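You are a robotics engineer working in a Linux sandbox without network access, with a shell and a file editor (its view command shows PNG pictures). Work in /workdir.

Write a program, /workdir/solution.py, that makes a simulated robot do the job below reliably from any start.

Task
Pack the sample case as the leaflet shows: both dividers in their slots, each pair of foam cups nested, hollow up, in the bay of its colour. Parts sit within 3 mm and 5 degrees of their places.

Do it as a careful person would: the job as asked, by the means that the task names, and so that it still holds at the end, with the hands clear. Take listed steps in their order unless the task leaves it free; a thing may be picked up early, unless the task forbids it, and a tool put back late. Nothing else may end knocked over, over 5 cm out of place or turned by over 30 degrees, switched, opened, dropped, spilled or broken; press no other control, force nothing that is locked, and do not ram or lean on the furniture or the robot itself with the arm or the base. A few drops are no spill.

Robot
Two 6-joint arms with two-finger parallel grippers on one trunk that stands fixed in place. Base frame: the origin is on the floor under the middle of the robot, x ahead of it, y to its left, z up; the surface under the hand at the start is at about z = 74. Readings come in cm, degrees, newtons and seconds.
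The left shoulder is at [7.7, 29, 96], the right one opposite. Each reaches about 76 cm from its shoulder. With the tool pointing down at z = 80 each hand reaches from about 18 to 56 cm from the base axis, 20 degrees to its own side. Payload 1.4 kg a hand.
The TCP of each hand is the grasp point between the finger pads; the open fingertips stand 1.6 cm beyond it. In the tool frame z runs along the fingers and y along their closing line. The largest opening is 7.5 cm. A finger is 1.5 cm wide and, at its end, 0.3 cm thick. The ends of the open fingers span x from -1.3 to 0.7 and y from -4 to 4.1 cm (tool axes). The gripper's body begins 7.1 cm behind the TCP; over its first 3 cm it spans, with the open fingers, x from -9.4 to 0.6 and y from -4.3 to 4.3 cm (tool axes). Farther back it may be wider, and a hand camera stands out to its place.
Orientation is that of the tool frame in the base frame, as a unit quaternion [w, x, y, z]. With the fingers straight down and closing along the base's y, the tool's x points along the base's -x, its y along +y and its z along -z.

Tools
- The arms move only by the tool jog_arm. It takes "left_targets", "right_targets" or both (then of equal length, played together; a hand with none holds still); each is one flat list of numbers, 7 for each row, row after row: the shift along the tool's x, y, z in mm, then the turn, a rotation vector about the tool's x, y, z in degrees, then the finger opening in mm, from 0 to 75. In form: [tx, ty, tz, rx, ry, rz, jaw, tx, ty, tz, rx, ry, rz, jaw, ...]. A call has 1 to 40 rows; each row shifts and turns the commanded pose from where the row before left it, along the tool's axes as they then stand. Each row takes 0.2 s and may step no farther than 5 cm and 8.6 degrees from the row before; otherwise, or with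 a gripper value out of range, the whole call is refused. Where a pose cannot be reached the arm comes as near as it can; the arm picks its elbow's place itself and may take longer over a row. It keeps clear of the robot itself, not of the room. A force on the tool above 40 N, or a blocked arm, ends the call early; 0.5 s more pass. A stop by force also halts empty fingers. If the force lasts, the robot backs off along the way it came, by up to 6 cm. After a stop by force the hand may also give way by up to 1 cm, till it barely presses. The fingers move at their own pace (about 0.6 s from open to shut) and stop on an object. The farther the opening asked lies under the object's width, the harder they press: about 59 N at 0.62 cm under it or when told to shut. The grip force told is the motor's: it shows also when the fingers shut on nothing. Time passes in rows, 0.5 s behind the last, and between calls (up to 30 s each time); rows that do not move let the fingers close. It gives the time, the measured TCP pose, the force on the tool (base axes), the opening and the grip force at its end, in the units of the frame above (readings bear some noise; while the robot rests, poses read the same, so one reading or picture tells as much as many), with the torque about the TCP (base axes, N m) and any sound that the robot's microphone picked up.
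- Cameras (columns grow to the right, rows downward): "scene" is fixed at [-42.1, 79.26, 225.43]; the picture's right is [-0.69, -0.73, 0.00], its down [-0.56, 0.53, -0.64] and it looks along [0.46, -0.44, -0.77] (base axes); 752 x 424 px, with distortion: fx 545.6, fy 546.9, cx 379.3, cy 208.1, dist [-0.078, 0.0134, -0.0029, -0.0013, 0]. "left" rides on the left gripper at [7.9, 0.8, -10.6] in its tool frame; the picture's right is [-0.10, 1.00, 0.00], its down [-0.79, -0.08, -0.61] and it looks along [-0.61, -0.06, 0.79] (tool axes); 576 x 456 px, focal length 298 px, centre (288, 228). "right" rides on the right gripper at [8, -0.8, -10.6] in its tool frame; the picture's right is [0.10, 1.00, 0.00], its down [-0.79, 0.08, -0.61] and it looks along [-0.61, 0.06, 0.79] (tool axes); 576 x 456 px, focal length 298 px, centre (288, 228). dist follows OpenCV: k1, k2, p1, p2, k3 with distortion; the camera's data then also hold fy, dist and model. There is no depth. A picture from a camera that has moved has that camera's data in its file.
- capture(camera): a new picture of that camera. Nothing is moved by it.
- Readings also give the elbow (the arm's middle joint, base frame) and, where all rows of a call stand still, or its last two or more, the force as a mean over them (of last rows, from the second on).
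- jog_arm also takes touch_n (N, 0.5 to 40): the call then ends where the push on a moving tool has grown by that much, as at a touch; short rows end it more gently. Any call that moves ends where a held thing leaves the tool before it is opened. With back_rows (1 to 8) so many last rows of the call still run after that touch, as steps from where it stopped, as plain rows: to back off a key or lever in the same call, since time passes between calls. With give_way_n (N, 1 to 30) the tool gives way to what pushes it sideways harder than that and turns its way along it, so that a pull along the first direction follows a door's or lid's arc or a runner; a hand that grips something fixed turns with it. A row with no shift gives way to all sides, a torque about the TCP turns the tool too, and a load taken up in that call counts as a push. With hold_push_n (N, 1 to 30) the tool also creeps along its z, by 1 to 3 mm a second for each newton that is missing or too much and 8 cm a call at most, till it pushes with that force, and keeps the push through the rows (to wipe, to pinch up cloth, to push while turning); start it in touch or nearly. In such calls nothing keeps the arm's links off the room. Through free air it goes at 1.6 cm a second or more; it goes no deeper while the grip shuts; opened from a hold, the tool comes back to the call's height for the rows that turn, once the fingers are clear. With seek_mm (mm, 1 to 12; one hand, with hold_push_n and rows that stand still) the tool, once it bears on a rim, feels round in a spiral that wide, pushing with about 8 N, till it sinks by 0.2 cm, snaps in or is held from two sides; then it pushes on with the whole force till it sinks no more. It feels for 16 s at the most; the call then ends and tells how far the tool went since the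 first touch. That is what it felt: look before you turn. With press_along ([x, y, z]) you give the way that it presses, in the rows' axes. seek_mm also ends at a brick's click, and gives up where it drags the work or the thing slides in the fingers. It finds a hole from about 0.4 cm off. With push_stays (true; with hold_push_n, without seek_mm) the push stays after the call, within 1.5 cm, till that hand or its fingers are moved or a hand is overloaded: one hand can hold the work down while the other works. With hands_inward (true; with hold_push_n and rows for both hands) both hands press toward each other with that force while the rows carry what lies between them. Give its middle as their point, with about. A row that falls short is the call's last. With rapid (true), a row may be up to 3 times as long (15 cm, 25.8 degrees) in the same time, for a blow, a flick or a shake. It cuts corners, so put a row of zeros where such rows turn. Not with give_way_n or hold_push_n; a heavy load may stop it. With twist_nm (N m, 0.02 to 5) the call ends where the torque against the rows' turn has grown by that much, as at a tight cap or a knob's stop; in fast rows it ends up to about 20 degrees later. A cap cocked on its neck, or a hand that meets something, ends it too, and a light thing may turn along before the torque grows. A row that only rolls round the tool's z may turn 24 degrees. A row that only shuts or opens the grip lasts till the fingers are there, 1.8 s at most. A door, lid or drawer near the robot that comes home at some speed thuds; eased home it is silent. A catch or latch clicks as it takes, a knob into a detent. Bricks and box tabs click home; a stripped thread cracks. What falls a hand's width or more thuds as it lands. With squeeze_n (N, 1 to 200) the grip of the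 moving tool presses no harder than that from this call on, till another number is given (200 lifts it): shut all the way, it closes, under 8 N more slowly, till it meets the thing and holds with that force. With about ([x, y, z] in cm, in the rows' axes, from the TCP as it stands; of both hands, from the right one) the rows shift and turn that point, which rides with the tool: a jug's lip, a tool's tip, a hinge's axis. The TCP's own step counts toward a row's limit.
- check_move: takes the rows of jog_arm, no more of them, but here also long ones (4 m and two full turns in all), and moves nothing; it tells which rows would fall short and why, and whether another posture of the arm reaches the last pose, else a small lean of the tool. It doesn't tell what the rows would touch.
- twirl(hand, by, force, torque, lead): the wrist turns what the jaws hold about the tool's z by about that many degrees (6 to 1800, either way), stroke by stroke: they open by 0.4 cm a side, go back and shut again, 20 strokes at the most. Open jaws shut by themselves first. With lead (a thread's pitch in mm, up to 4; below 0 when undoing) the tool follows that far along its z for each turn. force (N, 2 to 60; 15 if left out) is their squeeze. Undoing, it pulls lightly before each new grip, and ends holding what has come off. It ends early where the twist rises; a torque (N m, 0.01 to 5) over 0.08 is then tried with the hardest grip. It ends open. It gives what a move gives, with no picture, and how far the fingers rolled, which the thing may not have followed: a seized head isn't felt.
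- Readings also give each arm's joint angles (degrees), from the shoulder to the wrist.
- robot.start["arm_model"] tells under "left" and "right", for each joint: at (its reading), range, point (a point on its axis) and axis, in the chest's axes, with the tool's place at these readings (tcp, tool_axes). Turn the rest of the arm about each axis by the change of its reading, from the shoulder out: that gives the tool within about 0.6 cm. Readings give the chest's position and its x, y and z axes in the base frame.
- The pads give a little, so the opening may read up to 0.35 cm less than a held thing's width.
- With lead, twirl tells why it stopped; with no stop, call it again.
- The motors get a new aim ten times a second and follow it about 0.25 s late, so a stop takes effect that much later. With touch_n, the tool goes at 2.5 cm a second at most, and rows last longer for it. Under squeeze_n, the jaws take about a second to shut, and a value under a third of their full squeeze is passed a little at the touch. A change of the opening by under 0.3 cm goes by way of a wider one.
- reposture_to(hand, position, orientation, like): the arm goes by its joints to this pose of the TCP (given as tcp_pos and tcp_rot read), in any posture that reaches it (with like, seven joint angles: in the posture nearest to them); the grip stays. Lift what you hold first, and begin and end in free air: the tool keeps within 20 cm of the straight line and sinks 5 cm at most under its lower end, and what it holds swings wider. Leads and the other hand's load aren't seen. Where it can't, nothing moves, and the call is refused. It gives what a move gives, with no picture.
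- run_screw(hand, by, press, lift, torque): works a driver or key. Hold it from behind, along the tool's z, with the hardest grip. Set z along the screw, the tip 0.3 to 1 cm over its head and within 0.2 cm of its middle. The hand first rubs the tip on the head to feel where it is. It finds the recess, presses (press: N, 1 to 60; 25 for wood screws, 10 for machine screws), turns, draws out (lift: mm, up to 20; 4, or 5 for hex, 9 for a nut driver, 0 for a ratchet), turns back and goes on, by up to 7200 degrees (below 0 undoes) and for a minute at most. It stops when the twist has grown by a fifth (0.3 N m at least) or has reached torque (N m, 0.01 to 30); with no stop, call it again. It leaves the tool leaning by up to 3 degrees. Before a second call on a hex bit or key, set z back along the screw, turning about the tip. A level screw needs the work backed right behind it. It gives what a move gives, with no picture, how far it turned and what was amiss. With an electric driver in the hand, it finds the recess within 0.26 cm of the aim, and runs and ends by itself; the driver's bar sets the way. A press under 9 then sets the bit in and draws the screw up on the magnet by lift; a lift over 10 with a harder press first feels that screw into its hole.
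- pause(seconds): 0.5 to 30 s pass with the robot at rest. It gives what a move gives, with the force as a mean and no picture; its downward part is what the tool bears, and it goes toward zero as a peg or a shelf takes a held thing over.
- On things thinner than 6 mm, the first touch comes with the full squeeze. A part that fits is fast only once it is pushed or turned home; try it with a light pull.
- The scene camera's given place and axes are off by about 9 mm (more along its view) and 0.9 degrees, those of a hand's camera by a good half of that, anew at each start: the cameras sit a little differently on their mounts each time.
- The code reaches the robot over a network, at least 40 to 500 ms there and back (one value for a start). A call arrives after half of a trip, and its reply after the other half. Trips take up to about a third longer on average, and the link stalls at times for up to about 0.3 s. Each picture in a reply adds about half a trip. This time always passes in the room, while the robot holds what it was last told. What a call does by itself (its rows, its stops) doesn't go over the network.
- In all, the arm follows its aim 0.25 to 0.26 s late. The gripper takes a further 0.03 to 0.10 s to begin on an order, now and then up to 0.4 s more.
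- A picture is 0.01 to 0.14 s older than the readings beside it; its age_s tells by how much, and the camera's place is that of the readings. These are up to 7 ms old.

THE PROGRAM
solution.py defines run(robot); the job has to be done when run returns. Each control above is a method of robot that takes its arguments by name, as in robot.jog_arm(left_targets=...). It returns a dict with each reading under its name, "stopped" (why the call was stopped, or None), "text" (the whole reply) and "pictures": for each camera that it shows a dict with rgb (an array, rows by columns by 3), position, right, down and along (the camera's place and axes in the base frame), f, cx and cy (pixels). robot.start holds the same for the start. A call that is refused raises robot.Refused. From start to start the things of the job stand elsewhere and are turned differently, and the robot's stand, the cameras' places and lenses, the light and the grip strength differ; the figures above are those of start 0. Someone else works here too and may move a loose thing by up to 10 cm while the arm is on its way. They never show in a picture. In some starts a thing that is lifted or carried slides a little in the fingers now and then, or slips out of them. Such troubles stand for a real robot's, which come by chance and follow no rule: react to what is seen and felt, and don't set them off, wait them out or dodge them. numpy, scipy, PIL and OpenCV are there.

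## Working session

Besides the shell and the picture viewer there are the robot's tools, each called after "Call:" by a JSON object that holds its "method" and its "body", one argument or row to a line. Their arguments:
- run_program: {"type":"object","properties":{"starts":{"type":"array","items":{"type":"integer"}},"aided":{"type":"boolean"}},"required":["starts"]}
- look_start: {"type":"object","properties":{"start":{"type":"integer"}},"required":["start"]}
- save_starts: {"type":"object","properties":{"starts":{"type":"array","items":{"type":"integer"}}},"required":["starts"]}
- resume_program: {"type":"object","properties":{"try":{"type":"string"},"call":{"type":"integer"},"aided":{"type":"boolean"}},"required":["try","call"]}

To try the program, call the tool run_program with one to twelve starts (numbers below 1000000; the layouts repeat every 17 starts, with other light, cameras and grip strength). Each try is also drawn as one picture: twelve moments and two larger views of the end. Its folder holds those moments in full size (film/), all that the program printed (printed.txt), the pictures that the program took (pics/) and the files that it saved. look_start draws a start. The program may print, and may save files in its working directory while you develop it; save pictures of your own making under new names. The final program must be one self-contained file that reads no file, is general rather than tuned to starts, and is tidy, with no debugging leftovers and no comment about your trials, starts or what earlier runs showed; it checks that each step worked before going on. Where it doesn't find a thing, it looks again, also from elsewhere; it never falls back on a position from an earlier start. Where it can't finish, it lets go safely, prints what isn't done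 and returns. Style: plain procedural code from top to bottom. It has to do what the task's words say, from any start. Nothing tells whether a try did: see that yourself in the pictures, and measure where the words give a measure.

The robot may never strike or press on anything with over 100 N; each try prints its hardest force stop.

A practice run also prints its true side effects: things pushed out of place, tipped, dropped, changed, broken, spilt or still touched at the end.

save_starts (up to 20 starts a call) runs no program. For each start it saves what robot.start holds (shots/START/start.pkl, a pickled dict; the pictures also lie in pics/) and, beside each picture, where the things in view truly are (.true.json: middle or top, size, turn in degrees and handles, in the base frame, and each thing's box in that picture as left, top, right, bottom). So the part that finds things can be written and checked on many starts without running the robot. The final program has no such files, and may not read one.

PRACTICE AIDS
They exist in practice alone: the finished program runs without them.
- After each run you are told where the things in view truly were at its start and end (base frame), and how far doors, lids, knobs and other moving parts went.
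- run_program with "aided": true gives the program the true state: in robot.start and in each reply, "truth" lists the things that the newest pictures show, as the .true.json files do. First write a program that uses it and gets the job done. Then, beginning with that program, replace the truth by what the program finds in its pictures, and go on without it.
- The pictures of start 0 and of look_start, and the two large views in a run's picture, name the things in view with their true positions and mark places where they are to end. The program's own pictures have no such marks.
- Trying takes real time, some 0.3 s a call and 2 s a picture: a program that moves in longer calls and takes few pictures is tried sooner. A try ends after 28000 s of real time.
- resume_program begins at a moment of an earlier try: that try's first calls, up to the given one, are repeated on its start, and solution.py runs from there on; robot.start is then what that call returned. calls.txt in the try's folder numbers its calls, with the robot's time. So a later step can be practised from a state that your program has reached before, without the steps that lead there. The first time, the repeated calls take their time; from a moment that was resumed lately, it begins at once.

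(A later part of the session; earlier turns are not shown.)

```bash
cd /workdir/dev; ls -la; wc -l p*.py; cat build.sh; cat p1_math.py p2_move.py p3_shapes.py
```

```text
total 320
drwxr-xr-x 3 agent agent  4096 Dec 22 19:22 .
drwxr-xr-x 9 agent agent  4096 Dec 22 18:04 ..
-rw-r--r-- 1 agent agent  3825 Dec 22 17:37 base.py
-rwxr-xr-x 1 agent agent   108 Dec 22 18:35 build.sh
-rw-r--r-- 1 agent agent   674 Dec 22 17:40 data.py
-rw-r--r-- 1 agent agent  1060 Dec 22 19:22 dbg.py
-rw-r--r-- 1 agent agent   660 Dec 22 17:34 e1.py
-rw-r--r-- 1 agent agent  1801 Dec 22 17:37 e2.py
-rw-r--r-- 1 agent agent  5203 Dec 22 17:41 edge.py
-rw-r--r-- 1 agent agent  2459 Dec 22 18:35 lib.py
-rw-r--r-- 1 agent agent   780 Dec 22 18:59 mkres.py
-rw-r--r-- 1 agent agent   808 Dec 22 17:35 mont.py
-rw-r--r-- 1 agent agent  2099 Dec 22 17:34 move.py
drwxr-xr-x 2 agent agent  4096 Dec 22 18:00 old
-rw-r--r-- 1 agent agent  8817 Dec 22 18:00 p1_math.py
-rw-r--r-- 1 agent agent  2624 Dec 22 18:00 p2_move.py
-rw-r--r-- 1 agent agent  3275 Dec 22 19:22 p3_shapes.py
-rw-r--r-- 1 agent agent 11916 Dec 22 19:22 p4_see.py
-rw-r--r-- 1 agent agent  8399 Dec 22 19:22 p5_plan.py
-rw-r--r-- 1 agent agent  5019 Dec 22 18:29 p6_calib.py
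-rw-r--r-- 1 agent agent  9043 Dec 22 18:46 p7_find.py
-rw-r--r-- 1 agent agent  6501 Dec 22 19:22 p8_grip.py
-rw-r--r-- 1 agent agent  7321 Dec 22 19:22 p9_track.py
-rw-r--r-- 1 agent agent  8323 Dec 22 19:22 pa_handle.py
-rw-r--r-- 1 agent agent  4181 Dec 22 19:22 pb_main.py
-rw-r--r-- 1 agent agent  4351 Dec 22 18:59 res.py
-rw-r--r-- 1 agent agent   237 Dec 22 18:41 sub.py
-rw-r--r-- 1 agent agent   333 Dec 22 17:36 t1.py
-rw-r--r-- 1 agent agent  1491 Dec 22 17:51 t10.py
-rw-r--r-- 1 agent agent  2687 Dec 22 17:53 t11.py
-rw-r--r-- 1 agent agent  4381 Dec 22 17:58 t12.py
-rw-r--r-- 1 agent agent   604 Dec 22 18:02 t13.py
-rw-r--r-- 1 agent agent   425 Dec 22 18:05 t14.py
-rw-r--r-- 1 agent agent  1038 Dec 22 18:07 t15.py
-rw-r--r-- 1 agent agent   982 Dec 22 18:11 t16.py
-rw-r--r-- 1 agent agent   855 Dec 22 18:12 t17.py
-rw-r--r-- 1 agent agent  1114 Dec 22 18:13 t18.py
-rw-r--r-- 1 agent agent   714 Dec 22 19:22 t19.py
-rw-r--r-- 1 agent agent  1100 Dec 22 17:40 t2.py
-rw-r--r-- 1 agent agent   190 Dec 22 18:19 t20.py
-rw-r--r-- 1 agent agent  1115 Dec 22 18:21 t21.py
-rw-r--r-- 1 agent agent   698 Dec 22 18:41 t22.py
-rw-r--r-- 1 agent agent   817 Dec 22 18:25 t23.py
-rw-r--r-- 1 agent agent   725 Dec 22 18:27 t24.py
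-rw-r--r-- 1 agent agent  1016 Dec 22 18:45 t25.py
-rw-r--r-- 1 agent agent   535 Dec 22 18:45 t26.py
-rw-r--r-- 1 agent agent  1250 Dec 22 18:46 t27.py
-rw-r--r-- 1 agent agent   689 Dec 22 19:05 t28.py
-rw-r--r-- 1 agent agent  1412 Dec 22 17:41 t3.py
-rw-r--r-- 1 agent agent  1965 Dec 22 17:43 t4.py
-rw-r--r-- 1 agent agent  1578 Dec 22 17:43 t5.py
-rw-r--r-- 1 agent agent  1105 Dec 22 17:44 t6.py
-rw-r--r-- 1 agent agent   891 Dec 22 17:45 t7.py
-rw-r--r-- 1 agent agent  1238 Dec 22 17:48 t8.py
-rw-r--r-- 1 agent agent  1024 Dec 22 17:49 t9.py
-rw-r--r-- 1 agent agent  1007 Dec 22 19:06 tr.py
-rw-r--r-- 1 agent agent   803 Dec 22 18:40 v.py
-rw-r--r-- 1 agent agent  2603 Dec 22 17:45 x3.py
-rw-r--r-- 1 agent agent  1815 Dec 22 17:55 x4.py
-rw-r--r-- 1 agent agent   574 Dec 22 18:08 x5.py
-rw-r--r-- 1 agent agent   751 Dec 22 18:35 x6.py
-rw-r--r-- 1 agent agent   431 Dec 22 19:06 x7.py
  219 p1_math.py
   58 p2_move.py
   69 p3_shapes.py
  227 p4_see.py
  168 p5_plan.py
   93 p6_calib.py
  172 p7_find.py
  124 p8_grip.py
  149 p9_track.py
  173 pa_handle.py
  102 pb_main.py
 1554 total
#!/bin/bash
cd /workdir/dev; cat p[0-9a-z]_*.py "$@" > ../solution.py; python3 -m py_compile ../solution.py
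"""Pack the sample case: two crossed dividers, then a nested pair of foam cups in each bay.

Lengths are in cm and angles in degrees. Poses are 4 x 4 matrices in the robot's base frame, with z counted from the
board. Most pose functions take whole arrays of poses.
"""
import itertools

import cv2
import numpy as np
from scipy.optimize import least_squares
from scipy.spatial.transform import Rotation

HANDS = ('left', 'right')
UP = np.array([0.0, 0.0, 1.0])
BOARD_HEIGHT = 74.8


class Trouble(Exception):
    """A step could not be done as planned."""


# ---------------------------------------------------------------- poses

def length(v):
    return np.linalg.norm(v, axis=-1)


def unit(v):
    return np.asarray(v, float) / (length(v)[..., None] + 1e-12)


def wrap(angle, half=180.0):
    return (angle + half) % (2 * half) - half


def stack(*columns):
    return np.stack(np.broadcast_arrays(*columns), axis=-1).astype(float)


def grid(*values):
    """Every combination of the values, as one array for each."""
    return [a.ravel() for a in np.meshgrid(*values, indexing='ij')]


def turn(x=0.0, y=0.0, z=0.0):
    """Pose that turns by the rotation vector (x, y, z)."""
    v = np.radians(stack(x, y, z))
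    return pose(Rotation.from_rotvec(v.reshape(-1, 3)).as_matrix().reshape(v.shape + (3,)))


def shift(x=0.0, y=0.0, z=0.0):
    return pose(np.eye(3), stack(x, y, z))


def pose(R, p=(0, 0, 0)):
    R, p = np.asarray(R, float), np.asarray(p, float)
    T = np.zeros(np.broadcast_shapes(R.shape[:-2], p.shape[:-1]) + (4, 4))
    T[..., :3, :3], T[..., :3, 3], T[..., 3, 3] = R, p, 1
    return T


def inverse(T):
    return np.linalg.inv(T)


def apply(T, points):
    origin = T[:3, 3] if T.ndim == 2 else T[..., None, :3, 3]
    return np.asarray(points, float) @ T[..., :3, :3].swapaxes(-1, -2) + origin


def nudged(T, step):
    """T shifted by step[:3] and turned about its own origin by step[3:], in the outer frame's axes."""
    step = np.asarray(step, float)
    R = turn(*np.moveaxis(step[..., 3:], -1, 0))[..., :3, :3]
    return pose(R @ T[..., :3, :3], T[..., :3, 3] + step[..., :3])


def offset(T, origin):
    """The step for which nudged(origin, step) is T."""
    R = T[..., :3, :3] @ origin[..., :3, :3].swapaxes(-1, -2)
    angles = np.degrees(Rotation.from_matrix(R.reshape(-1, 3, 3)).as_rotvec()).reshape(R.shape[:-1])
    return np.concatenate([T[..., :3, 3] - origin[..., :3, 3], angles], axis=-1)


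def apart(A, B):
    """Distance and angle between two poses."""
    step = offset(A, B)
    return length(step[..., :3]), length(step[..., 3:])


def square(R):
    u, _, vt = np.linalg.svd(np.asarray(R, float))
    return u @ vt


def heading(T):
    return np.degrees(np.arctan2(T[..., 1, 0] - T[..., 0, 1], T[..., 0, 0] + T[..., 1, 1]))


def tilt_of(T):
    return np.degrees(np.arccos(np.clip(T[..., 2, 2], -1, 1)))


def levelled(T, z=0.0):
    return shift(T[0, 3], T[1, 3], z) @ turn(z=heading(T))


def tool_at(x, y, z, yaw=0.0, pitch=0.0):
    """Fingers down, with the camera looking toward the heading yaw; pitch swings the fingers that way."""
    return shift(x, y, z) @ turn(z=yaw) @ turn(y=180 - np.asarray(pitch))


# ---------------------------------------------------------------- the arms

# What an arm's readings miss: joint zeros (6), place and tilt of its base (5), sag of the wrist (2) and the camera's
# seat (6), with the spreads to expect before anything is seen.
FLAW_USUAL = np.array([0, 0.6, 0, 0, 0, 0, 0, 0, 0.1, 0, -0.7, 0.4, 0.75, 0, 0, 0, 0, 0, 0])
FLAW_SPREAD = np.array([1.5, 1, 1, 3.5, 2.5, 2.5, 1.5, 1.5, 1.5, 0.7, 0.7, 0.2, 0.2, 0.5, 0.5, 0.5, 0.6, 0.6, 0.6])


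def read_pose(reply, hand):
    w, x, y, z = reply[hand + '_tcp_rot']
    return pose(Rotation.from_quat([x, y, z, w]).as_matrix(), reply[hand + '_tcp_pos'] - BOARD_HEIGHT * UP)


def camera_pose(picture):
    axes = square(np.array([picture['right'], picture['down'], picture['along']]).T)
    return pose(axes, picture['position'] - BOARD_HEIGHT * UP)


def make_arm(robot, hand):
    """Link lengths and joint limits from the arm model, and the arm's state."""
    start = robot.start
    model = start['arm_model'][hand]
    joints = [0, 1, 3, 4, 5, 6]
    chest = start['chest position'] - BOARD_HEIGHT * UP
    point = np.array(model['point'], float)[joints] + chest
    axis = np.array(model['axis'], float)[joints]
    tool = pose(square(np.array(model['tool_axes']).T), model['tcp'] + chest)
    wrist = point[4] + axis[4] * ((point[5] - point[4]) @ axis[4])
    side = unit(axis[1])
    arm = dict(robot=robot, hand=hand, side=1 if hand == 'left' else -1,
               base=np.r_[point[0, :2], point[1, 2]], reach=(point[1] - point[0]) @ np.cross(side, UP),
               links=length([point[2] - point[1], point[3] - point[2], wrist - point[3]]),
               wrist=apply(inverse(tool), wrist), flaws=FLAW_USUAL.copy(), read=read_pose(start, hand),
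               jaw=75.0, width=start[hand + '_gripper_width'], thing=None, held=None)
    sign = np.sign([axis[0, 2], 1, 1, 1, axis[4] @ np.cross(wrist - point[3], side), -axis[5] @ tool[:3, 2]])
    zero = np.array(model['at'])[joints] - sign * posture(arm, tool)
    arm['limits'] = np.sort((np.array(model['range'])[joints] - zero[:, None]) * sign[:, None], axis=1)
    arm['limits'][2, 0] = max(arm['limits'][2, 0], 15)
    arm['seat'] = inverse(arm['read']) @ camera_pose(start['pictures'][hand])
    return arm


def posture(arm, T):
    """Joint angles (base, shoulder, elbow, wrist pitch, wrist yaw, roll) for a tool pose as it is read."""
    R = T[..., :3, :3]
    wrist = T[..., :3, 3] + R @ arm['wrist'] - arm['base']
    upper, fore, last = arm['links']
    swing = np.arctan2(wrist[..., 1], wrist[..., 0])
    local = np.cos(swing)[..., None] * R[..., 0, :] + np.sin(swing)[..., None] * R[..., 1, :]
    across = np.cos(swing)[..., None] * R[..., 1, :] - np.sin(swing)[..., None] * R[..., 0, :]
    pitch = np.arctan2(local[..., 2], R[..., 2, 2]) % (2 * np.pi)
    back = np.cos(pitch)[..., None] * local - np.sin(pitch)[..., None] * R[..., 2, :]
    r = length(wrist[..., :2]) - arm['reach'] - last * np.sin(pitch)
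    h = wrist[..., 2] - last * np.cos(pitch)
    elbow = np.arccos(np.clip((r * r + h * h - upper ** 2 - fore ** 2) / (2 * upper * fore), -1, 1))
    shoulder = np.arctan2(r, h) - np.arctan2(fore * np.sin(elbow), upper + fore * np.cos(elbow))
    return wrap(np.degrees(stack(swing, shoulder, elbow, pitch - shoulder - elbow,
                                 np.arcsin(np.clip(across[..., 2], -1, 1)), np.arctan2(back[..., 1], back[..., 0]))))


def skeleton(arm, q):
    """At joint angles q: the tool pose, the places of elbow, forearm's end and wrist, and the two wrist axes."""
    q = np.radians(q)
    out = stack(np.cos(q[..., 0]), np.sin(q[..., 0]), 0)
    side = stack(-out[..., 1], out[..., 0], 0)
    angles = np.cumsum(q[..., 1:4], axis=-1)[..., None]
    links = np.sin(angles) * out[..., None, :] + np.cos(angles) * UP
    places = (arm['base'] + arm['reach'] * out)[..., None, :] + np.cumsum(links * arm['links'][:, None], axis=-2)
    last, yaw, roll = links[..., 2, :], q[..., 4:5], q[..., 5:6]
    back = np.cross(side, last)
    y = np.cos(yaw) * side - np.sin(yaw) * last
    R = np.stack([np.cos(roll) * back - np.sin(roll) * y, np.sin(roll) * back + np.cos(roll) * y,
                  np.cos(yaw) * last + np.sin(yaw) * side], axis=-1)
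    return pose(R, places[..., 2, :] - R @ arm['wrist']), places, np.stack([side, -back], axis=-2)


def joint_room(arm, read):
    """Degrees left to the nearest joint limit; below zero where the pose cannot be reached."""
    q = posture(arm, read)
    return np.minimum(q - arm['limits'][:, 0], arm['limits'][:, 1] - q).min(-1)


def mounting(arm):
    return nudged(pose(np.eye(3), arm['base']), np.r_[arm['flaws'][6:11], 0]) @ pose(np.eye(3), -arm['base'])


def true_tool(arm, read=None):
    """Where the tool really is when it is read at the given pose (by default: now)."""
    read = arm['read'] if read is None else read
    q = posture(arm, read)
    _, places, axes = skeleton(arm, q)
    lever = apply(read, [[-3.5, 0, -11]]) - places[..., 1:, :]
    q[..., 3:5] += 0.1 * arm['flaws'][11:13] * np.cross(lever, axes)[..., 2]
    return mounting(arm) @ skeleton(arm, q + arm['flaws'][:6])[0]


def camera_seat(arm):
    """The camera's true pose in the tool frame."""
    return nudged(np.eye(4), arm['flaws'][13:]) @ arm['seat']


def reading_for(arm, T):
    """The pose that is read when the tool really is at T."""
    wanted = posture(arm, inverse(mounting(arm)) @ T)
    q = wanted - arm['flaws'][:6]
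    q = q + wanted - posture(arm, inverse(mounting(arm)) @ true_tool(arm, skeleton(arm, q)[0]))
    return np.where((wanted[..., 2] > 10)[..., None, None], skeleton(arm, q)[0], shift(z=500))


# ---------------------------------------------------------------- moving

def jog(arm, path=(), jaw=None, rest=0, **options):
    """Play poses (as they are to be read) as rows, counted from the present reading. Tells why it stopped, if so."""
    hand = arm['hand']
    if jaw is not None:
        arm['jaw'] = float(jaw)
    poses = np.array([arm['read'], *path])
    if len(path) and joint_room(arm, poses[1:]).min() < min(0.0, joint_room(arm, poses[0]) - 0.5):
        raise Trouble('a pose is out of reach')
    poses = np.concatenate([poses, poses[[-1] * rest]])
    rows = offset(inverse(poses[:-1]) @ poses[1:], np.eye(4)) * [10, 10, 10, 1, 1, 1]
    rows = np.c_[rows, np.full(len(rows), arm['jaw'])]
    for k in range(0, len(rows), 40):
        reply = arm['robot'].jog_arm(**{hand + '_targets': rows[k:k + 40].ravel().tolist()}, **options)
        arm.update(read=read_pose(reply, hand), width=reply[hand + '_gripper_width'])
        if reply['stopped']:
            return reply['stopped']
    return None


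def straight(A, B, step=1.5):
    """Poses along the straight way from A to B, B included."""
    distance, angle = apart(A, B)
    count = int(np.ceil(max(distance / step, angle / min(3 * step, 6), 1)))
    return nudged(A, np.arange(1, count + 1)[:, None] / count * offset(B, A))


def sweep(arm, postures, step=3.0):
    """Poses that lead evenly through the given joint angles, gently at both ends."""
    fine = np.vstack([np.linspace(a, b, 20) for a, b in zip(postures, postures[1:])])
    poses = skeleton(arm, fine)[0]
    distance, angle = apart(poses[1:], poses[:-1])
    gone = np.r_[0, np.cumsum(np.maximum(distance / step, angle / (2.2 * step)) + 1e-6)]
    speed = np.ones(int(np.ceil(gone[-1])) + 1)
    speed[[0, -1]] = 0.5
    marks = np.cumsum(speed) / speed.sum() * gone[-1]
    return skeleton(arm, stack(*[np.interp(marks, gone, joint) for joint in fine.T]))[0]


def slide(arm, T, step=1.5, **options):
    """Move the true tool straight to T."""
    return jog(arm, reading_for(arm, straight(true_tool(arm), T, step)), **options)


def settle(arm, T, within=0.06, lever=8.0, tries=5):
    """Work against the joints' friction until the true tool rests at T; errors of angle count at the given lever."""
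    for gain in np.linspace(0.9, 0.6, tries):
        miss = offset(reading_for(arm, T), arm['read'])
        if max(length(miss[:3]), np.radians(length(miss[3:])) * lever) < within:
            return
        jog(arm, straight(arm['read'], nudged(arm['read'], gain * miss), 1.0), rest=1)


def set_jaw(arm, opening, **options):
    jog(arm, jaw=opening, rest=3, **options)


# ---------------------------------------------------------------- shapes
# The case's frame lies under its middle, x pointing away from the robot. A cup's lies under its foot, x along the
# stripe. A divider's lies at its middle, x along it and z upward as it is packed.

CASE_OUT, CASE_IN, CASE_TOP, FLOOR = 11.8, 11.4, 5.0, 0.42
BAY, CARD, DISC, DISC_SHIFT = 5.79, 4.51, 3.07, 1.09
BAYS = BAY * stack(*grid([1, -1], [1, -1]), 0)
BAY_NAMES = ('black', 'pink', 'beige', 'white')
WALLS = [(turn(z=90 * k) @ shift(11.6, 0, 2.5), np.array([0.2, CASE_OUT, 2.5])) for k in range(4)]
RIBS = [(turn(z=90 * k) @ shift(11, 0, 2.4), np.array([0.4, 0.6, 2.4])) for k in range(4)]
PLATE = np.array([11.25, 0.15, 2.2])
CUP_OUTSIDE = np.array([[1.06, -0.05], [2.78, 0.66], [3.98, 1.68], [4.82, 2.91], [5.01, 3.69]])
CUP_INSIDE = np.array([[0.0, 0.6], [1.43, 0.65], [2.7, 1.17], [3.9, 2.12], [4.87, 3.47]])
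CUP_RADIUS, CUP_TOP = CUP_OUTSIDE[-1]
CUP_BALL, STRIPE, NESTED = 5.42, 0.5, 0.64
# Sections of a finger: z, its two edges in x, and its inner and outer face beyond the jaws' opening.
FINGER = np.array([[1.58, -0.3, 0.62, 0.0, 0.2], [-1.3, -3.2, 0.62, 0.1, 0.65], [-3.5, -5.8, 0.62, 0.2, 1.6],
                   [-4.7, -9.7, 0.62, 0.25, 2.15], [-6.0, -9.9, 0.62, 0.3, 2.4]])
TIP = FINGER[0, 0]


def ring(radius, z, count):
    a = np.arange(count) * 2 * np.pi / count
    return stack(radius * np.cos(a), radius * np.sin(a), z)


def corners(half):
    return stack(*grid([-1, 1], [-1, 1], [-1, 1])) * half


def edge(a, b, side, step=0.5):
    """Samples of a straight edge as rows of point, direction, and the way to its marked (bright or inner) side."""
    a, b = np.asarray(a, float), np.asarray(b, float)
    n = max(1, int(length(b - a) / step))
    t = (np.arange(n)[:, None] + 0.5) / n
    return np.c_[a + t * (b - a), np.tile(unit(b - a), (n, 1)), np.tile(side, (n, 1))]


def moved_edges(T, edges):
    R = T[:3, :3]
    return np.c_[apply(T, edges[:, :3]), edges[:, 3:6] @ R.T, edges[:, 6:9] @ R.T]


def fourfold(edges):
    return np.vstack([moved_edges(turn(z=90 * k), edges) for k in range(4)])


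def floor_edges():
    """The borders of the four cards in the case and of the colour discs on them."""
    card = fourfold(edge([CARD, -4.2, 0], [CARD, 4.2, 0], [-1, 0, 0]))
    out = ring(1, 0, 32)
    disc = np.c_[DISC * out + [DISC_SHIFT, 0, 0], np.cross(UP, out), out]
    return np.vstack([moved_edges(shift(x, y, FLOOR + 0.04), np.vstack([card, disc])) for x, y, _ in BAYS])


def finger_section(z, width, side):
    """The four corners of a finger's cross-section at tool height z."""
    x0, x1, inner, outer = [np.interp(-z, -FINGER[:, 0], FINGER[:, k]) for k in range(1, 5)]
    return np.array([[x, side * (width / 2 + y), z] for x in (x0, x1) for y in (inner, outer)])


FLOOR_EDGES = floor_edges()
RIM_EDGES = fourfold(np.vstack([edge([CASE_OUT, -11.3, CASE_TOP], [CASE_OUT, 11.3, CASE_TOP], [-1, 0, 0]),
                                edge([CASE_IN, -11, CASE_TOP], [CASE_IN, 11, CASE_TOP], [1, 0, 0])]))
CUP_HULL = np.vstack([ring(r, z, int(7 * r) * 2) for r, z in CUP_OUTSIDE])
SKIN = {'cup': np.vstack([ring(r, z, int(5 * r)) for r, z in CUP_OUTSIDE[[0, 2, 4]]]),
        'divider': stack(*grid(np.linspace(-1, 1, 24), [0], [-1, 0, 1])) * PLATE}
```

```bash
cd /workdir/dev; cat p4_see.py p5_plan.py
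```

```text
# ---------------------------------------------------------------- pictures

GREY = np.ones(3) / 3
COLOUR_AXES = np.array([GREY, [1.0, -1.0, 0.0], [0.4, 0.4, -0.8]])


def project(view, points):
    c = apply(inverse(view['pose']), points)
    return c[..., :2] / np.maximum(c[..., 2:], 0.5) * view['f'] + view['centre']


def sample(image, uv):
    flat = np.asarray(uv, np.float32).reshape(-1, uv.shape[-2], 2)
    values = cv2.remap(image, flat[..., 0], flat[..., 1], cv2.INTER_LINEAR, borderMode=cv2.BORDER_REPLICATE)
    return values.reshape(uv.shape[:-1] + image.shape[2:])


def make_view(world, arm, picture):
    """A hand camera's picture with its true pose and the mask of the pixels that the hands leave free."""
    read = camera_pose(picture) @ inverse(arm['seat'])
    view = dict(image=cv2.GaussianBlur(picture['rgb'].astype(np.float32), (0, 0), 0.7), f=picture['f'], read=read,
                centre=np.array([picture['cx'], picture['cy']]) - 0.5, pose=true_tool(arm, read) @ camera_seat(arm),
                discs=arm.get('discs'))
    mask = np.zeros(picture['rgb'].shape[:2], np.uint8)
    mask[[0, -1]] = mask[:, [0, -1]] = 1
    for each in world['arms']:
        T = true_tool(each, read if each is arm else None)
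        pieces = [np.vstack([finger_section(z, each['width'], side) for z in pair])
                  for side in (-1, 1) for pair in zip(FINGER[:-1, 0], FINGER[1:, 0])]
        pieces.append(corners([5.3, 4.6, 2.3]) + [-4.6, 0, -8])
        for piece in pieces:
            points = apply(T, piece)
            if each is arm or apply(inverse(view['pose']), points)[:, 2].min() > 2:
                cv2.fillConvexPoly(mask, cv2.convexHull(np.round(project(view, points)).astype(np.int32)), 1)
    view['free'] = (1 - cv2.dilate(mask, np.ones((7, 7), np.uint8))).astype(np.float32)
    return view


def look(world, arm):
    return make_view(world, arm, arm['robot'].capture(camera=arm['hand'])['pictures'][arm['hand']])


def place_of(thing, case=None):
    """Where a thing is taken to be now; it may ride with a hand or with the case, for which a pose can be given."""
    carrier = thing['carrier']
    if carrier is None:
        return thing['pose']
    return (true_tool(carrier) if 'hand' in carrier else carrier['pose'] if case is None else case) @ thing['pose']


def put(thing, T, carrier=None):
    thing.update(carrier=carrier, pose=np.eye(4))
    thing['pose'] = inverse(place_of(thing)) @ T


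def solids(world, without=(), case=None):
    """The known things as boxes (pose, half size) and cups (pose)."""
    case = world['case']['pose'] if case is None else case
    boxes = [] if case is None else [(case @ T, half) for T, half in WALLS + RIBS]
    things = [t for t in world['things'] if t['pose'] is not None and not any(t is other for other in without)]
    boxes += [(place_of(t, case), PLATE) for t in things if t['kind'] == 'divider']
    return boxes, [place_of(t, case) for t in things if t['kind'] == 'cup']


def in_sight(view, points, boxes=(), cups=()):
    """Which points are in the picture, and not behind a hand, a box or a cup."""
    eye = view['pose'][:3, 3]
    seen = ((points - eye) @ view['pose'][:3, 2] > 2) & (sample(view['free'], project(view, points)) > 0.9)
    for T, half in boxes:
        a = apply(inverse(T), points)
        t = (np.array([-1, 1])[:, None, None] * (half - 0.03) - a) / (apply(inverse(T), eye) - a + 1e-9)
        near, far = t.min(0).max(1), t.max(0).min(1)
        seen &= (near > far) | (far < 0) | (near > 1)
    for T in cups:
        a = apply(inverse(T), points)
        d = apply(inverse(T), eye) - a + 1e-9
        for radius, z in CUP_OUTSIDE[1:]:
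            t = (z - a[:, 2]) / d[:, 2]
            seen &= (t < 0) | (t > 1) | (length(a[:, :2] + t[:, None] * d[:, :2]) > radius + 0.15)
    return seen


def visible(view, edges, boxes=(), cups=()):
    return edges[in_sight(view, edges[:, :3], boxes, cups)] if len(edges) else edges


def tone(rgb):
    """Brightness (logarithmic) and two tints, scaled so that shading counts little."""
    c = rgb @ COLOUR_AXES.T
    return np.concatenate([0.5 * np.log(c[..., :1] + 20), 1.5 * c[..., 1:] / (c[..., :1] + 30)], axis=-1)


def match_edges(view, edges, reach, key=None, inside=None):
    """The picture's edge next to each sample: a rise of the colour mix `key` toward the marked side, or else any
    change of colour, the more readily where the marked side has the tone `inside`."""
    uv = project(view, edges[:, :3])
    along = unit(project(view, edges[:, :3] + 0.01 * edges[:, 3:6]) - uv)
    normal = np.c_[-along[:, 1], along[:, 0]]
    normal[((project(view, edges[:, :3] + 0.01 * edges[:, 6:9]) - uv) * normal).sum(1) < 0] *= -1
    s = np.arange(-reach - 2, reach + 2.01, 0.5)
    line = uv[:, None] + s[:, None] * normal[:, None]
    profile = sum(sample(view['image'], line + k * along[:, None]) for k in (-1.2, 0, 1.2)) / 3
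    slope = (profile[:, 2:] - profile[:, :-2]) / (profile.mean((1, 2))[:, None, None] + 20)
    slope = length(slope @ COLOUR_AXES.T) if key is None else slope @ key
    before, here, after = slope[:, 2:-4], slope[:, 3:-3], slope[:, 4:-2]
    s = s[4:-4]
    score = np.sqrt(np.clip(here, 0, 0.1)) * ((here >= after) & (here > before) & (here > 0.015))
    score = score * np.exp(-(s / reach) ** 2)
    if inside is not None:
        score = score / (1 + (length(tone(profile[:, 8:]) - inside) / 0.2) ** 2)
    i, k = np.arange(len(uv)), score.argmax(1)
    a, b, c = before[i, k], here[i, k], after[i, k]
    return s[k] + 0.25 * (a - c) / np.minimum(a - 2 * b + c, -1e-6), normal, score[i, k] > 0


def loose(distance, angle):
    """Weight that lets a pose stray by about these cm and degrees (numbers or triples)."""
    return np.diag(1 / np.r_[np.broadcast_to(distance, 3), np.broadcast_to(angle, 3)])


def hinged(T, frame, distance, angle):
    """Like loose, for a thing at T, but counted at the origin of `frame` and along its axes."""
    lever = np.radians(np.cross(np.eye(3), frame[:3, 3] - T[:3, 3])).T
    axes = frame[:3, :3].T
    return loose(distance, angle) @ np.block([[axes, axes @ lever], [np.zeros((3, 3)), axes]])


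def fit_edges(T, views, outline, reaches, weight, expected=None):
    """Refine the pose T so that outline(T, view, reach), a list of (edges, key, inside), lies on the pictures' edges.
    `weight` ties it to the expected pose. Gives the pose, the share and count of samples met, and the information."""
    expected = T if expected is None else expected
    tie = weight.T @ weight
    for reach in reaches:
        slopes, misses, total = [np.zeros((0, 6))], [np.zeros(0)], 0
        for view in views:
            for edges, key, inside in outline(T, view, reach):
                if not len(edges):
                    continue
                total += len(edges)
                miss, normal, good = match_edges(view, edges, reach, key, inside)
                points, normal = edges[good, :3], normal[good]
                c = apply(inverse(view['pose']), points)
                pull = np.c_[normal, -(normal * c[:, :2]).sum(1) / c[:, 2]] * view['f'] / c[:, 2:]
                pull = pull @ view['pose'][:3, :3].T
                slopes.append(np.c_[pull, np.radians(np.cross(points - T[:3, 3], pull))])
                misses.append(miss[good])
        slopes, misses, step = np.vstack(slopes), np.concatenate(misses), np.zeros(6)
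        for scale in np.array([0.5, 0.35, 0.25, 0.2, 0.2]) * max(reach, 2.5):
            trust = 1 / (1 + ((misses - slopes @ step) / scale) ** 2) / max(1, reach / 3) ** 2
            information = slopes.T @ (slopes * trust[:, None])
            step = np.linalg.solve(information + tie, slopes.T @ (trust * misses) + tie @ offset(expected, T))
        T = nudged(T, step)
    count = int((np.abs(misses - slopes @ step) < 0.6).sum())
    return dict(pose=T, share=count / max(total, 1), count=count, total=total, information=information)


def search(view, layers, yaws, count, span=48, cell=0.4):
    """The likeliest level poses (z = 0) of a shape, given as layers of edges that each lie at one height."""
    slopes = [cv2.Sobel(tone(view['image']).astype(np.float32), -1, *order) / 8 for order in ((1, 0), (0, 1))]
    ahead = view['pose'][:3, 3] + 25 * view['pose'][:3, :3] @ [0, -0.4, 1]
    steps = np.arange(-span, span, cell)
    x, y = np.meshgrid(ahead[0] + steps, ahead[1] + steps)
    scores = np.zeros((len(yaws),) + x.shape, np.float32)
    for edges in layers:
        points = stack(x, y, edges[0, 2])
        uv = project(view, points)
        du, dv = [sample(slope, uv) for slope in slopes]
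        gx, gy = [du * d[..., :1] + dv * d[..., 1:] for d in np.gradient(uv, axis=(1, 0))]
        power = (du ** 2 + dv ** 2).sum(-1)
        field = ((gx + 1j * gy) ** 2).sum(-1) / ((gx ** 2 + gy ** 2).sum(-1) + 1e-12) * power / (power + 0.012 ** 2)
        field *= sample(view['free'], uv) * ((points - view['pose'][:3, 3]) @ view['pose'][:3, 2] > 5)
        for score, yaw in zip(scores, yaws):
            turned = moved_edges(turn(z=yaw), edges)
            middle = int(np.abs(turned[:, :2]).max() / cell) + 3
            kernel = np.zeros((2 * middle + 1,) * 2, complex)
            column, row = np.round(turned[:, :2].T / cell).astype(int) + middle
            np.add.at(kernel, (row, column), -(turned[:, 3] + 1j * turned[:, 4]) ** 2)
            for part in (np.real, np.imag):
                score += cv2.filter2D(part(field).astype(np.float32), -1, cv2.GaussianBlur(part(kernel), (0, 0), 0.8))
    best, which, found = scores.max(0), scores.argmax(0), []
    for _ in range(count):
        k = np.unravel_index(best.argmax(), best.shape)
        found.append((float(best[k]), shift(x[k], y[k]) @ turn(z=yaws[which[k]])))
        best[np.hypot(x - x[k], y - y[k]) < 2] = -np.inf
    return found


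# ---------------------------------------------------------------- the case

def fit_case(world, view, T, reaches, weight):
    """Fit the case by its cards, its rim and the tops of the dividers that are packed."""
    def outline(T, view, reach):
        hiding = solids(world, case=T)
        parts = [(visible(view, moved_edges(T, np.vstack([FLOOR_EDGES, RIM_EDGES])), *hiding), GREY, None)]
        for thing in world['things'][:2]:
            if thing['packed']:
                edges = divider_edges(place_of(thing, T), view)
                edges = edges[edges[:, 2] > T[2, 3] + FLOOR + 2 * PLATE[2] - 0.15]
                parts.append((visible(view, edges, *hiding), DIVIDERS[thing['name']]['key'] if reach > 2 else None, None))
        return parts
    return fit_edges(T, [view], outline, reaches, weight)


def disc_tones(view, T):
    """The tone of the colour disc in each bay of the empty case, or NaN where it does not show."""
    tones = np.full((len(BAYS), 3), np.nan)
    for k, bay in enumerate(BAYS):
        points = apply(T, ring(2, FLOOR, 16) + bay + [DISC_SHIFT, 0, 0])
        points = points[in_sight(view, points, [(T @ wall, half) for wall, half in WALLS])]
        if len(points) > 8:
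            tones[k] = np.median(tone(sample(view['image'], project(view, points))), axis=0)
    return tones


def search_case(world, view, aim_error):
    """The best fit of the case anywhere in the picture; the camera's aim may be off by aim_error degrees."""
    guesses = []
    for x, y in set(itertools.product((-aim_error, 0, aim_error), repeat=2)):
        aimed = nudged(view['pose'], [0, 0, 0, x, y, 0])
        for score, T in search(dict(view, pose=aimed), [FLOOR_EDGES, RIM_EDGES], np.arange(-36, 37, 4), 3):
            guesses.append((score, view['pose'] @ inverse(aimed) @ T))
    guesses.sort(key=lambda guess: -guess[0])
    weight = loose([2, 2, 0.3 + aim_error], [0.5 + aim_error, 0.5 + aim_error, 4])
    fits = [fit_case(world, view, T, (10, 7, 5, 3, 2, 2), weight) for _, T in guesses[:5]]
    return max(fits, key=lambda fit: fit['count'] * fit['share'])


# ---------------------------------------------------------------- keeping clear

# Balls (x, y, z, radius) around the gripper's body, the wrist and the camera, in the tool frame.
HAND_BALLS = np.array([[x, y, z, 2.0] for x in (-8.4, -4.6, -0.9) for y in (-3.3, 0, 3.3) for z in (-7.6, -9)]
                      + [[-4.4, 0, -11.5, 4], [-4.4, 0, -14, 4], [-4.4, 0, -16.6, 4.5],
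                         [2, 0, -11.5, 2], [5, 0, -11.5, 2], [8.3, 0, -11.2, 3]])
PLATFORM = (shift(4.3, 0, 7.9), np.array([12, 44, 3.2]))
# The space kept free for the leaflet behind the case and for the room's walls beside the table, from the case.
SURROUNDINGS = [(shift(13.5, 0, -0.8) @ turn(y=24) @ shift(10, 0, 14), np.array([10, 35, 17.5])),
                (shift(0, 88, 0), np.array([90, 20, 90])), (shift(0, -88, 0), np.array([90, 20, 90]))]
CLUTTER_TOP = 5.5


def partner(world, arm):
    return next(each for each in world['arms'] if each is not arm)


def arm_balls(arm, T):
    """Centres and radii of balls that cover the hand's body and the arm's links at the true tool pose T."""
    _, places, axes = skeleton(arm, posture(arm, inverse(mounting(arm)) @ T))
    shares = np.array([[0, 0.5, 0.5], [0, 1, 0], [0.25, 0.75, 0], [0.5, 0.5, 0], [0.75, 0.25, 0], [1, 0, 0]])
    links = np.concatenate([shares @ places, places[..., 2:, :] + 4.2 * axes[..., 1:, :]], axis=-2)
    links = links @ mounting(arm)[:3, :3].T + mounting(arm)[:3, 3]
    return (np.concatenate([apply(T, HAND_BALLS[:, :3]), links], axis=-2),
            np.r_[HAND_BALLS[:, 3], 5, 5, 5, 5, 5, 6.5, 4.5])


def finger_points(width):
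    heights = np.r_[np.arange(TIP, -1.6, -0.15), -2, -2.7, -3.5, -4.1, -4.7, -6]
    return np.vstack([finger_section(z, width, side) for z in heights for side in (-1, 1)])


def distance_to(points, boxes=(), cups=(), floor=0.0):
    """Signed distance from each point to the nearest solid; cups count as filled."""
    distance = points[..., 2] - floor
    for T, half in boxes:
        out = np.abs(apply(inverse(T), points)) - half
        distance = np.minimum(distance, length(np.maximum(out, 0)) + np.minimum(out.max(-1), 0))
    for T in cups:
        local = apply(inverse(T), points)
        distance = np.minimum(distance, np.maximum(length(local - CUP_BALL * UP) - CUP_BALL, local[..., 2] - CUP_TOP))
    return distance


def clearance(world, arm, T, width, touched=(), floor=0.0, load=None):
    """Least gap between the arm at each pose T and all that stands around. The fingers may meet the things `touched`;
    `load` are points in the tool frame that go along."""
    balls, radii = arm_balls(arm, T)
    fine = apply(T, finger_points(width) if load is None else np.vstack([finger_points(width), load]))
    fixed = [(world['platform'] @ PLATFORM[0], PLATFORM[1])] + [(world['home'] @ S, half) for S, half in SURROUNDINGS]
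    boxes, cups = solids(world, [arm['thing'], *touched])
    gap = distance_to(fine, boxes + fixed, cups, floor).min(-1)
    boxes, cups = solids(world, [arm['thing']])
    gap = np.minimum(gap, (distance_to(balls, boxes + fixed, cups, floor) - radii).min(-1))
    # The robot itself shuns its platform by the readings, not by the true pose.
    read = reading_for(arm, T)
    gap = np.minimum(gap, distance_to(apply(read, finger_points(width)[::5]), [PLATFORM], floor=-50).min(-1) + 0.3)
    as_read = distance_to(apply(read, HAND_BALLS[:, :3]), [PLATFORM], floor=-50) - HAND_BALLS[:, 3]
    return np.minimum(gap, as_read.min(-1) + 0.8)


def all_balls(arm, T):
    """Like arm_balls, with small balls on the fingers and on what they hold."""
    balls, radii = arm_balls(arm, T)
    points = finger_points(arm['width'])[::13]
    if arm['thing'] is not None:
        points = np.vstack([points, apply(arm['thing']['pose'], SKIN[arm['thing']['kind']][::2])])
    return np.concatenate([balls, apply(T, points)], axis=-2), np.r_[radii, np.ones(len(points))]


def partner_gap(world, arm, T, other_at=None):
    other = partner(world, arm)
    (near, radii), (far, far_radii) = all_balls(arm, T), all_balls(other, true_tool(other) if other_at is None else other_at)
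    return (length(near[..., None, :] - far) - radii[:, None] - far_radii).min((-1, -2)) - 2.5


def airborne_gap(world, arm, T):
    """Clearance of the arm with its load when it has to stay above everything on the table."""
    thing = arm['thing']
    load = None if thing is None else apply(thing['pose'], SKIN[thing['kind']])
    gap = clearance(world, arm, T, max(arm['width'], 1), floor=CLUTTER_TOP, load=load)
    return np.minimum(gap, partner_gap(world, arm, T)) - world['doubt']


def effort(arm, reads):
    return length((posture(arm, reads) - posture(arm, arm['read'])) * [1, 1, 1, 0.6, 0.6, 0.4])


def level_ways(arm, goal):
    """Rows of joint angles that carry the held thing straight to the goal without tipping it, turning either way."""
    hold = arm['thing']['pose']
    start, end = true_tool(arm, np.array([arm['read'], goal])) @ hold
    step = offset(end, start)
    ways = []
    for extra in (0, -360):
        steps = np.linspace(0, 1, 25)[:, None] * (step + np.r_[0, 0, 0, extra * unit(step[3:])])
        reads = reading_for(arm, nudged(start, steps) @ inverse(hold))
        if joint_room(arm, reads).min() > 1 and np.abs(np.diff(posture(arm, reads), axis=0)).max() < 30:
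            ways.append(posture(arm, reads))
    return ways


def route(world, arm, goal):
    """Poses that take the arm through free air to the pose `goal` as read, or None."""
    ends = posture(arm, np.array([arm['read'], goal]))
    needed = min(0.6, airborne_gap(world, arm, true_tool(arm, np.array([arm['read'], goal]))).min() - 0.1)
    random = np.random.default_rng(0)
    ways = ([] if arm['thing'] is None else level_ways(arm, goal)) + [ends]
    for size in np.linspace(0.15, 1, 120):
        bend = size * (random.normal(size=6) * [10, 12, 15, 15, 15, 10] - [0, 20, 0, 0, 0, 0])
        inner = np.linspace(*ends, 7)[[1, 5]] + bend
        ways.append(np.vstack([ends[0], np.clip(inner, arm['limits'][:, 0] + 3, arm['limits'][:, 1] - 3), ends[1]]))
    for way in ways:
        path = sweep(arm, way)
        if airborne_gap(world, arm, true_tool(arm, path)).min() >= needed:
            return path
    return None


def travel(world, arm, choices, jaw=None):
    """Go through free air to the first of the true tool poses that there is a way to."""
    for T in np.reshape(choices, (-1, 4, 4))[:4]:
        goal = reading_for(arm, T)
        path = route(world, arm, goal) if joint_room(arm, goal) > 0.5 else None
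        if path is None:
            continue
        stopped = jog(arm, path, jaw, rest=1)
        distance, angle = apart(goal, arm['read'])
        if stopped or distance > 1.5 or angle > 4:
            raise Trouble(f"the {arm['hand']} arm did not get where it was sent ({stopped or 'it fell short'})")
        return T
    raise Trouble(f"no free way for the {arm['hand']} arm")


def best_first(world, arm, poses, penalty=0.0, room=5.0):
    """Those of the poses in free air that the arm can take, the cheapest first."""
    reads = reading_for(arm, poses)
    cost = penalty + effort(arm, reads) / 100
    order = np.argsort(np.where(joint_room(arm, reads) > room, cost, np.inf))[:(joint_room(arm, reads) > room).sum()]
    for k in range(0, len(order), 60):
        some = poses[order[k:k + 60]]
        free = airborne_gap(world, arm, some) > 0.7
        if free.any():
            return some[free]
    return poses[:0]


def viewpoints(arm, target, distance, slant, yaw, twist=0.0):
    """Tool poses that show the target in the free upper part of the picture, slanting from above toward yaw."""
    ray = arm['seat'][:3, :3] @ unit([0, -0.4, 1])
    aimed = tool_at(*target, yaw, slant - np.degrees(np.arctan2(-ray[0], ray[2])))
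    back = np.multiply.outer(distance, ray) + arm['seat'][:3, 3]
    return aimed @ turn(*np.multiply.outer(ray, twist)) @ pose(np.eye(3), -back)


def park(world, arm):
    """Fold the arm out to its own side, clear of the other one's work."""
    if arm.get('parked') is not arm['read']:
        x, y, z, pitch = grid([20, 24], [34, 38, 42, 46], [20, 23], [5, 15])
        poses = tool_at(x, arm['side'] * y, z, arm['side'] * 2 * (y - 34), pitch)
        travel(world, arm, best_first(world, arm, poses, -y))
        arm['parked'] = arm['read']


def take_over(world, arm):
    park(world, partner(world, arm))
```

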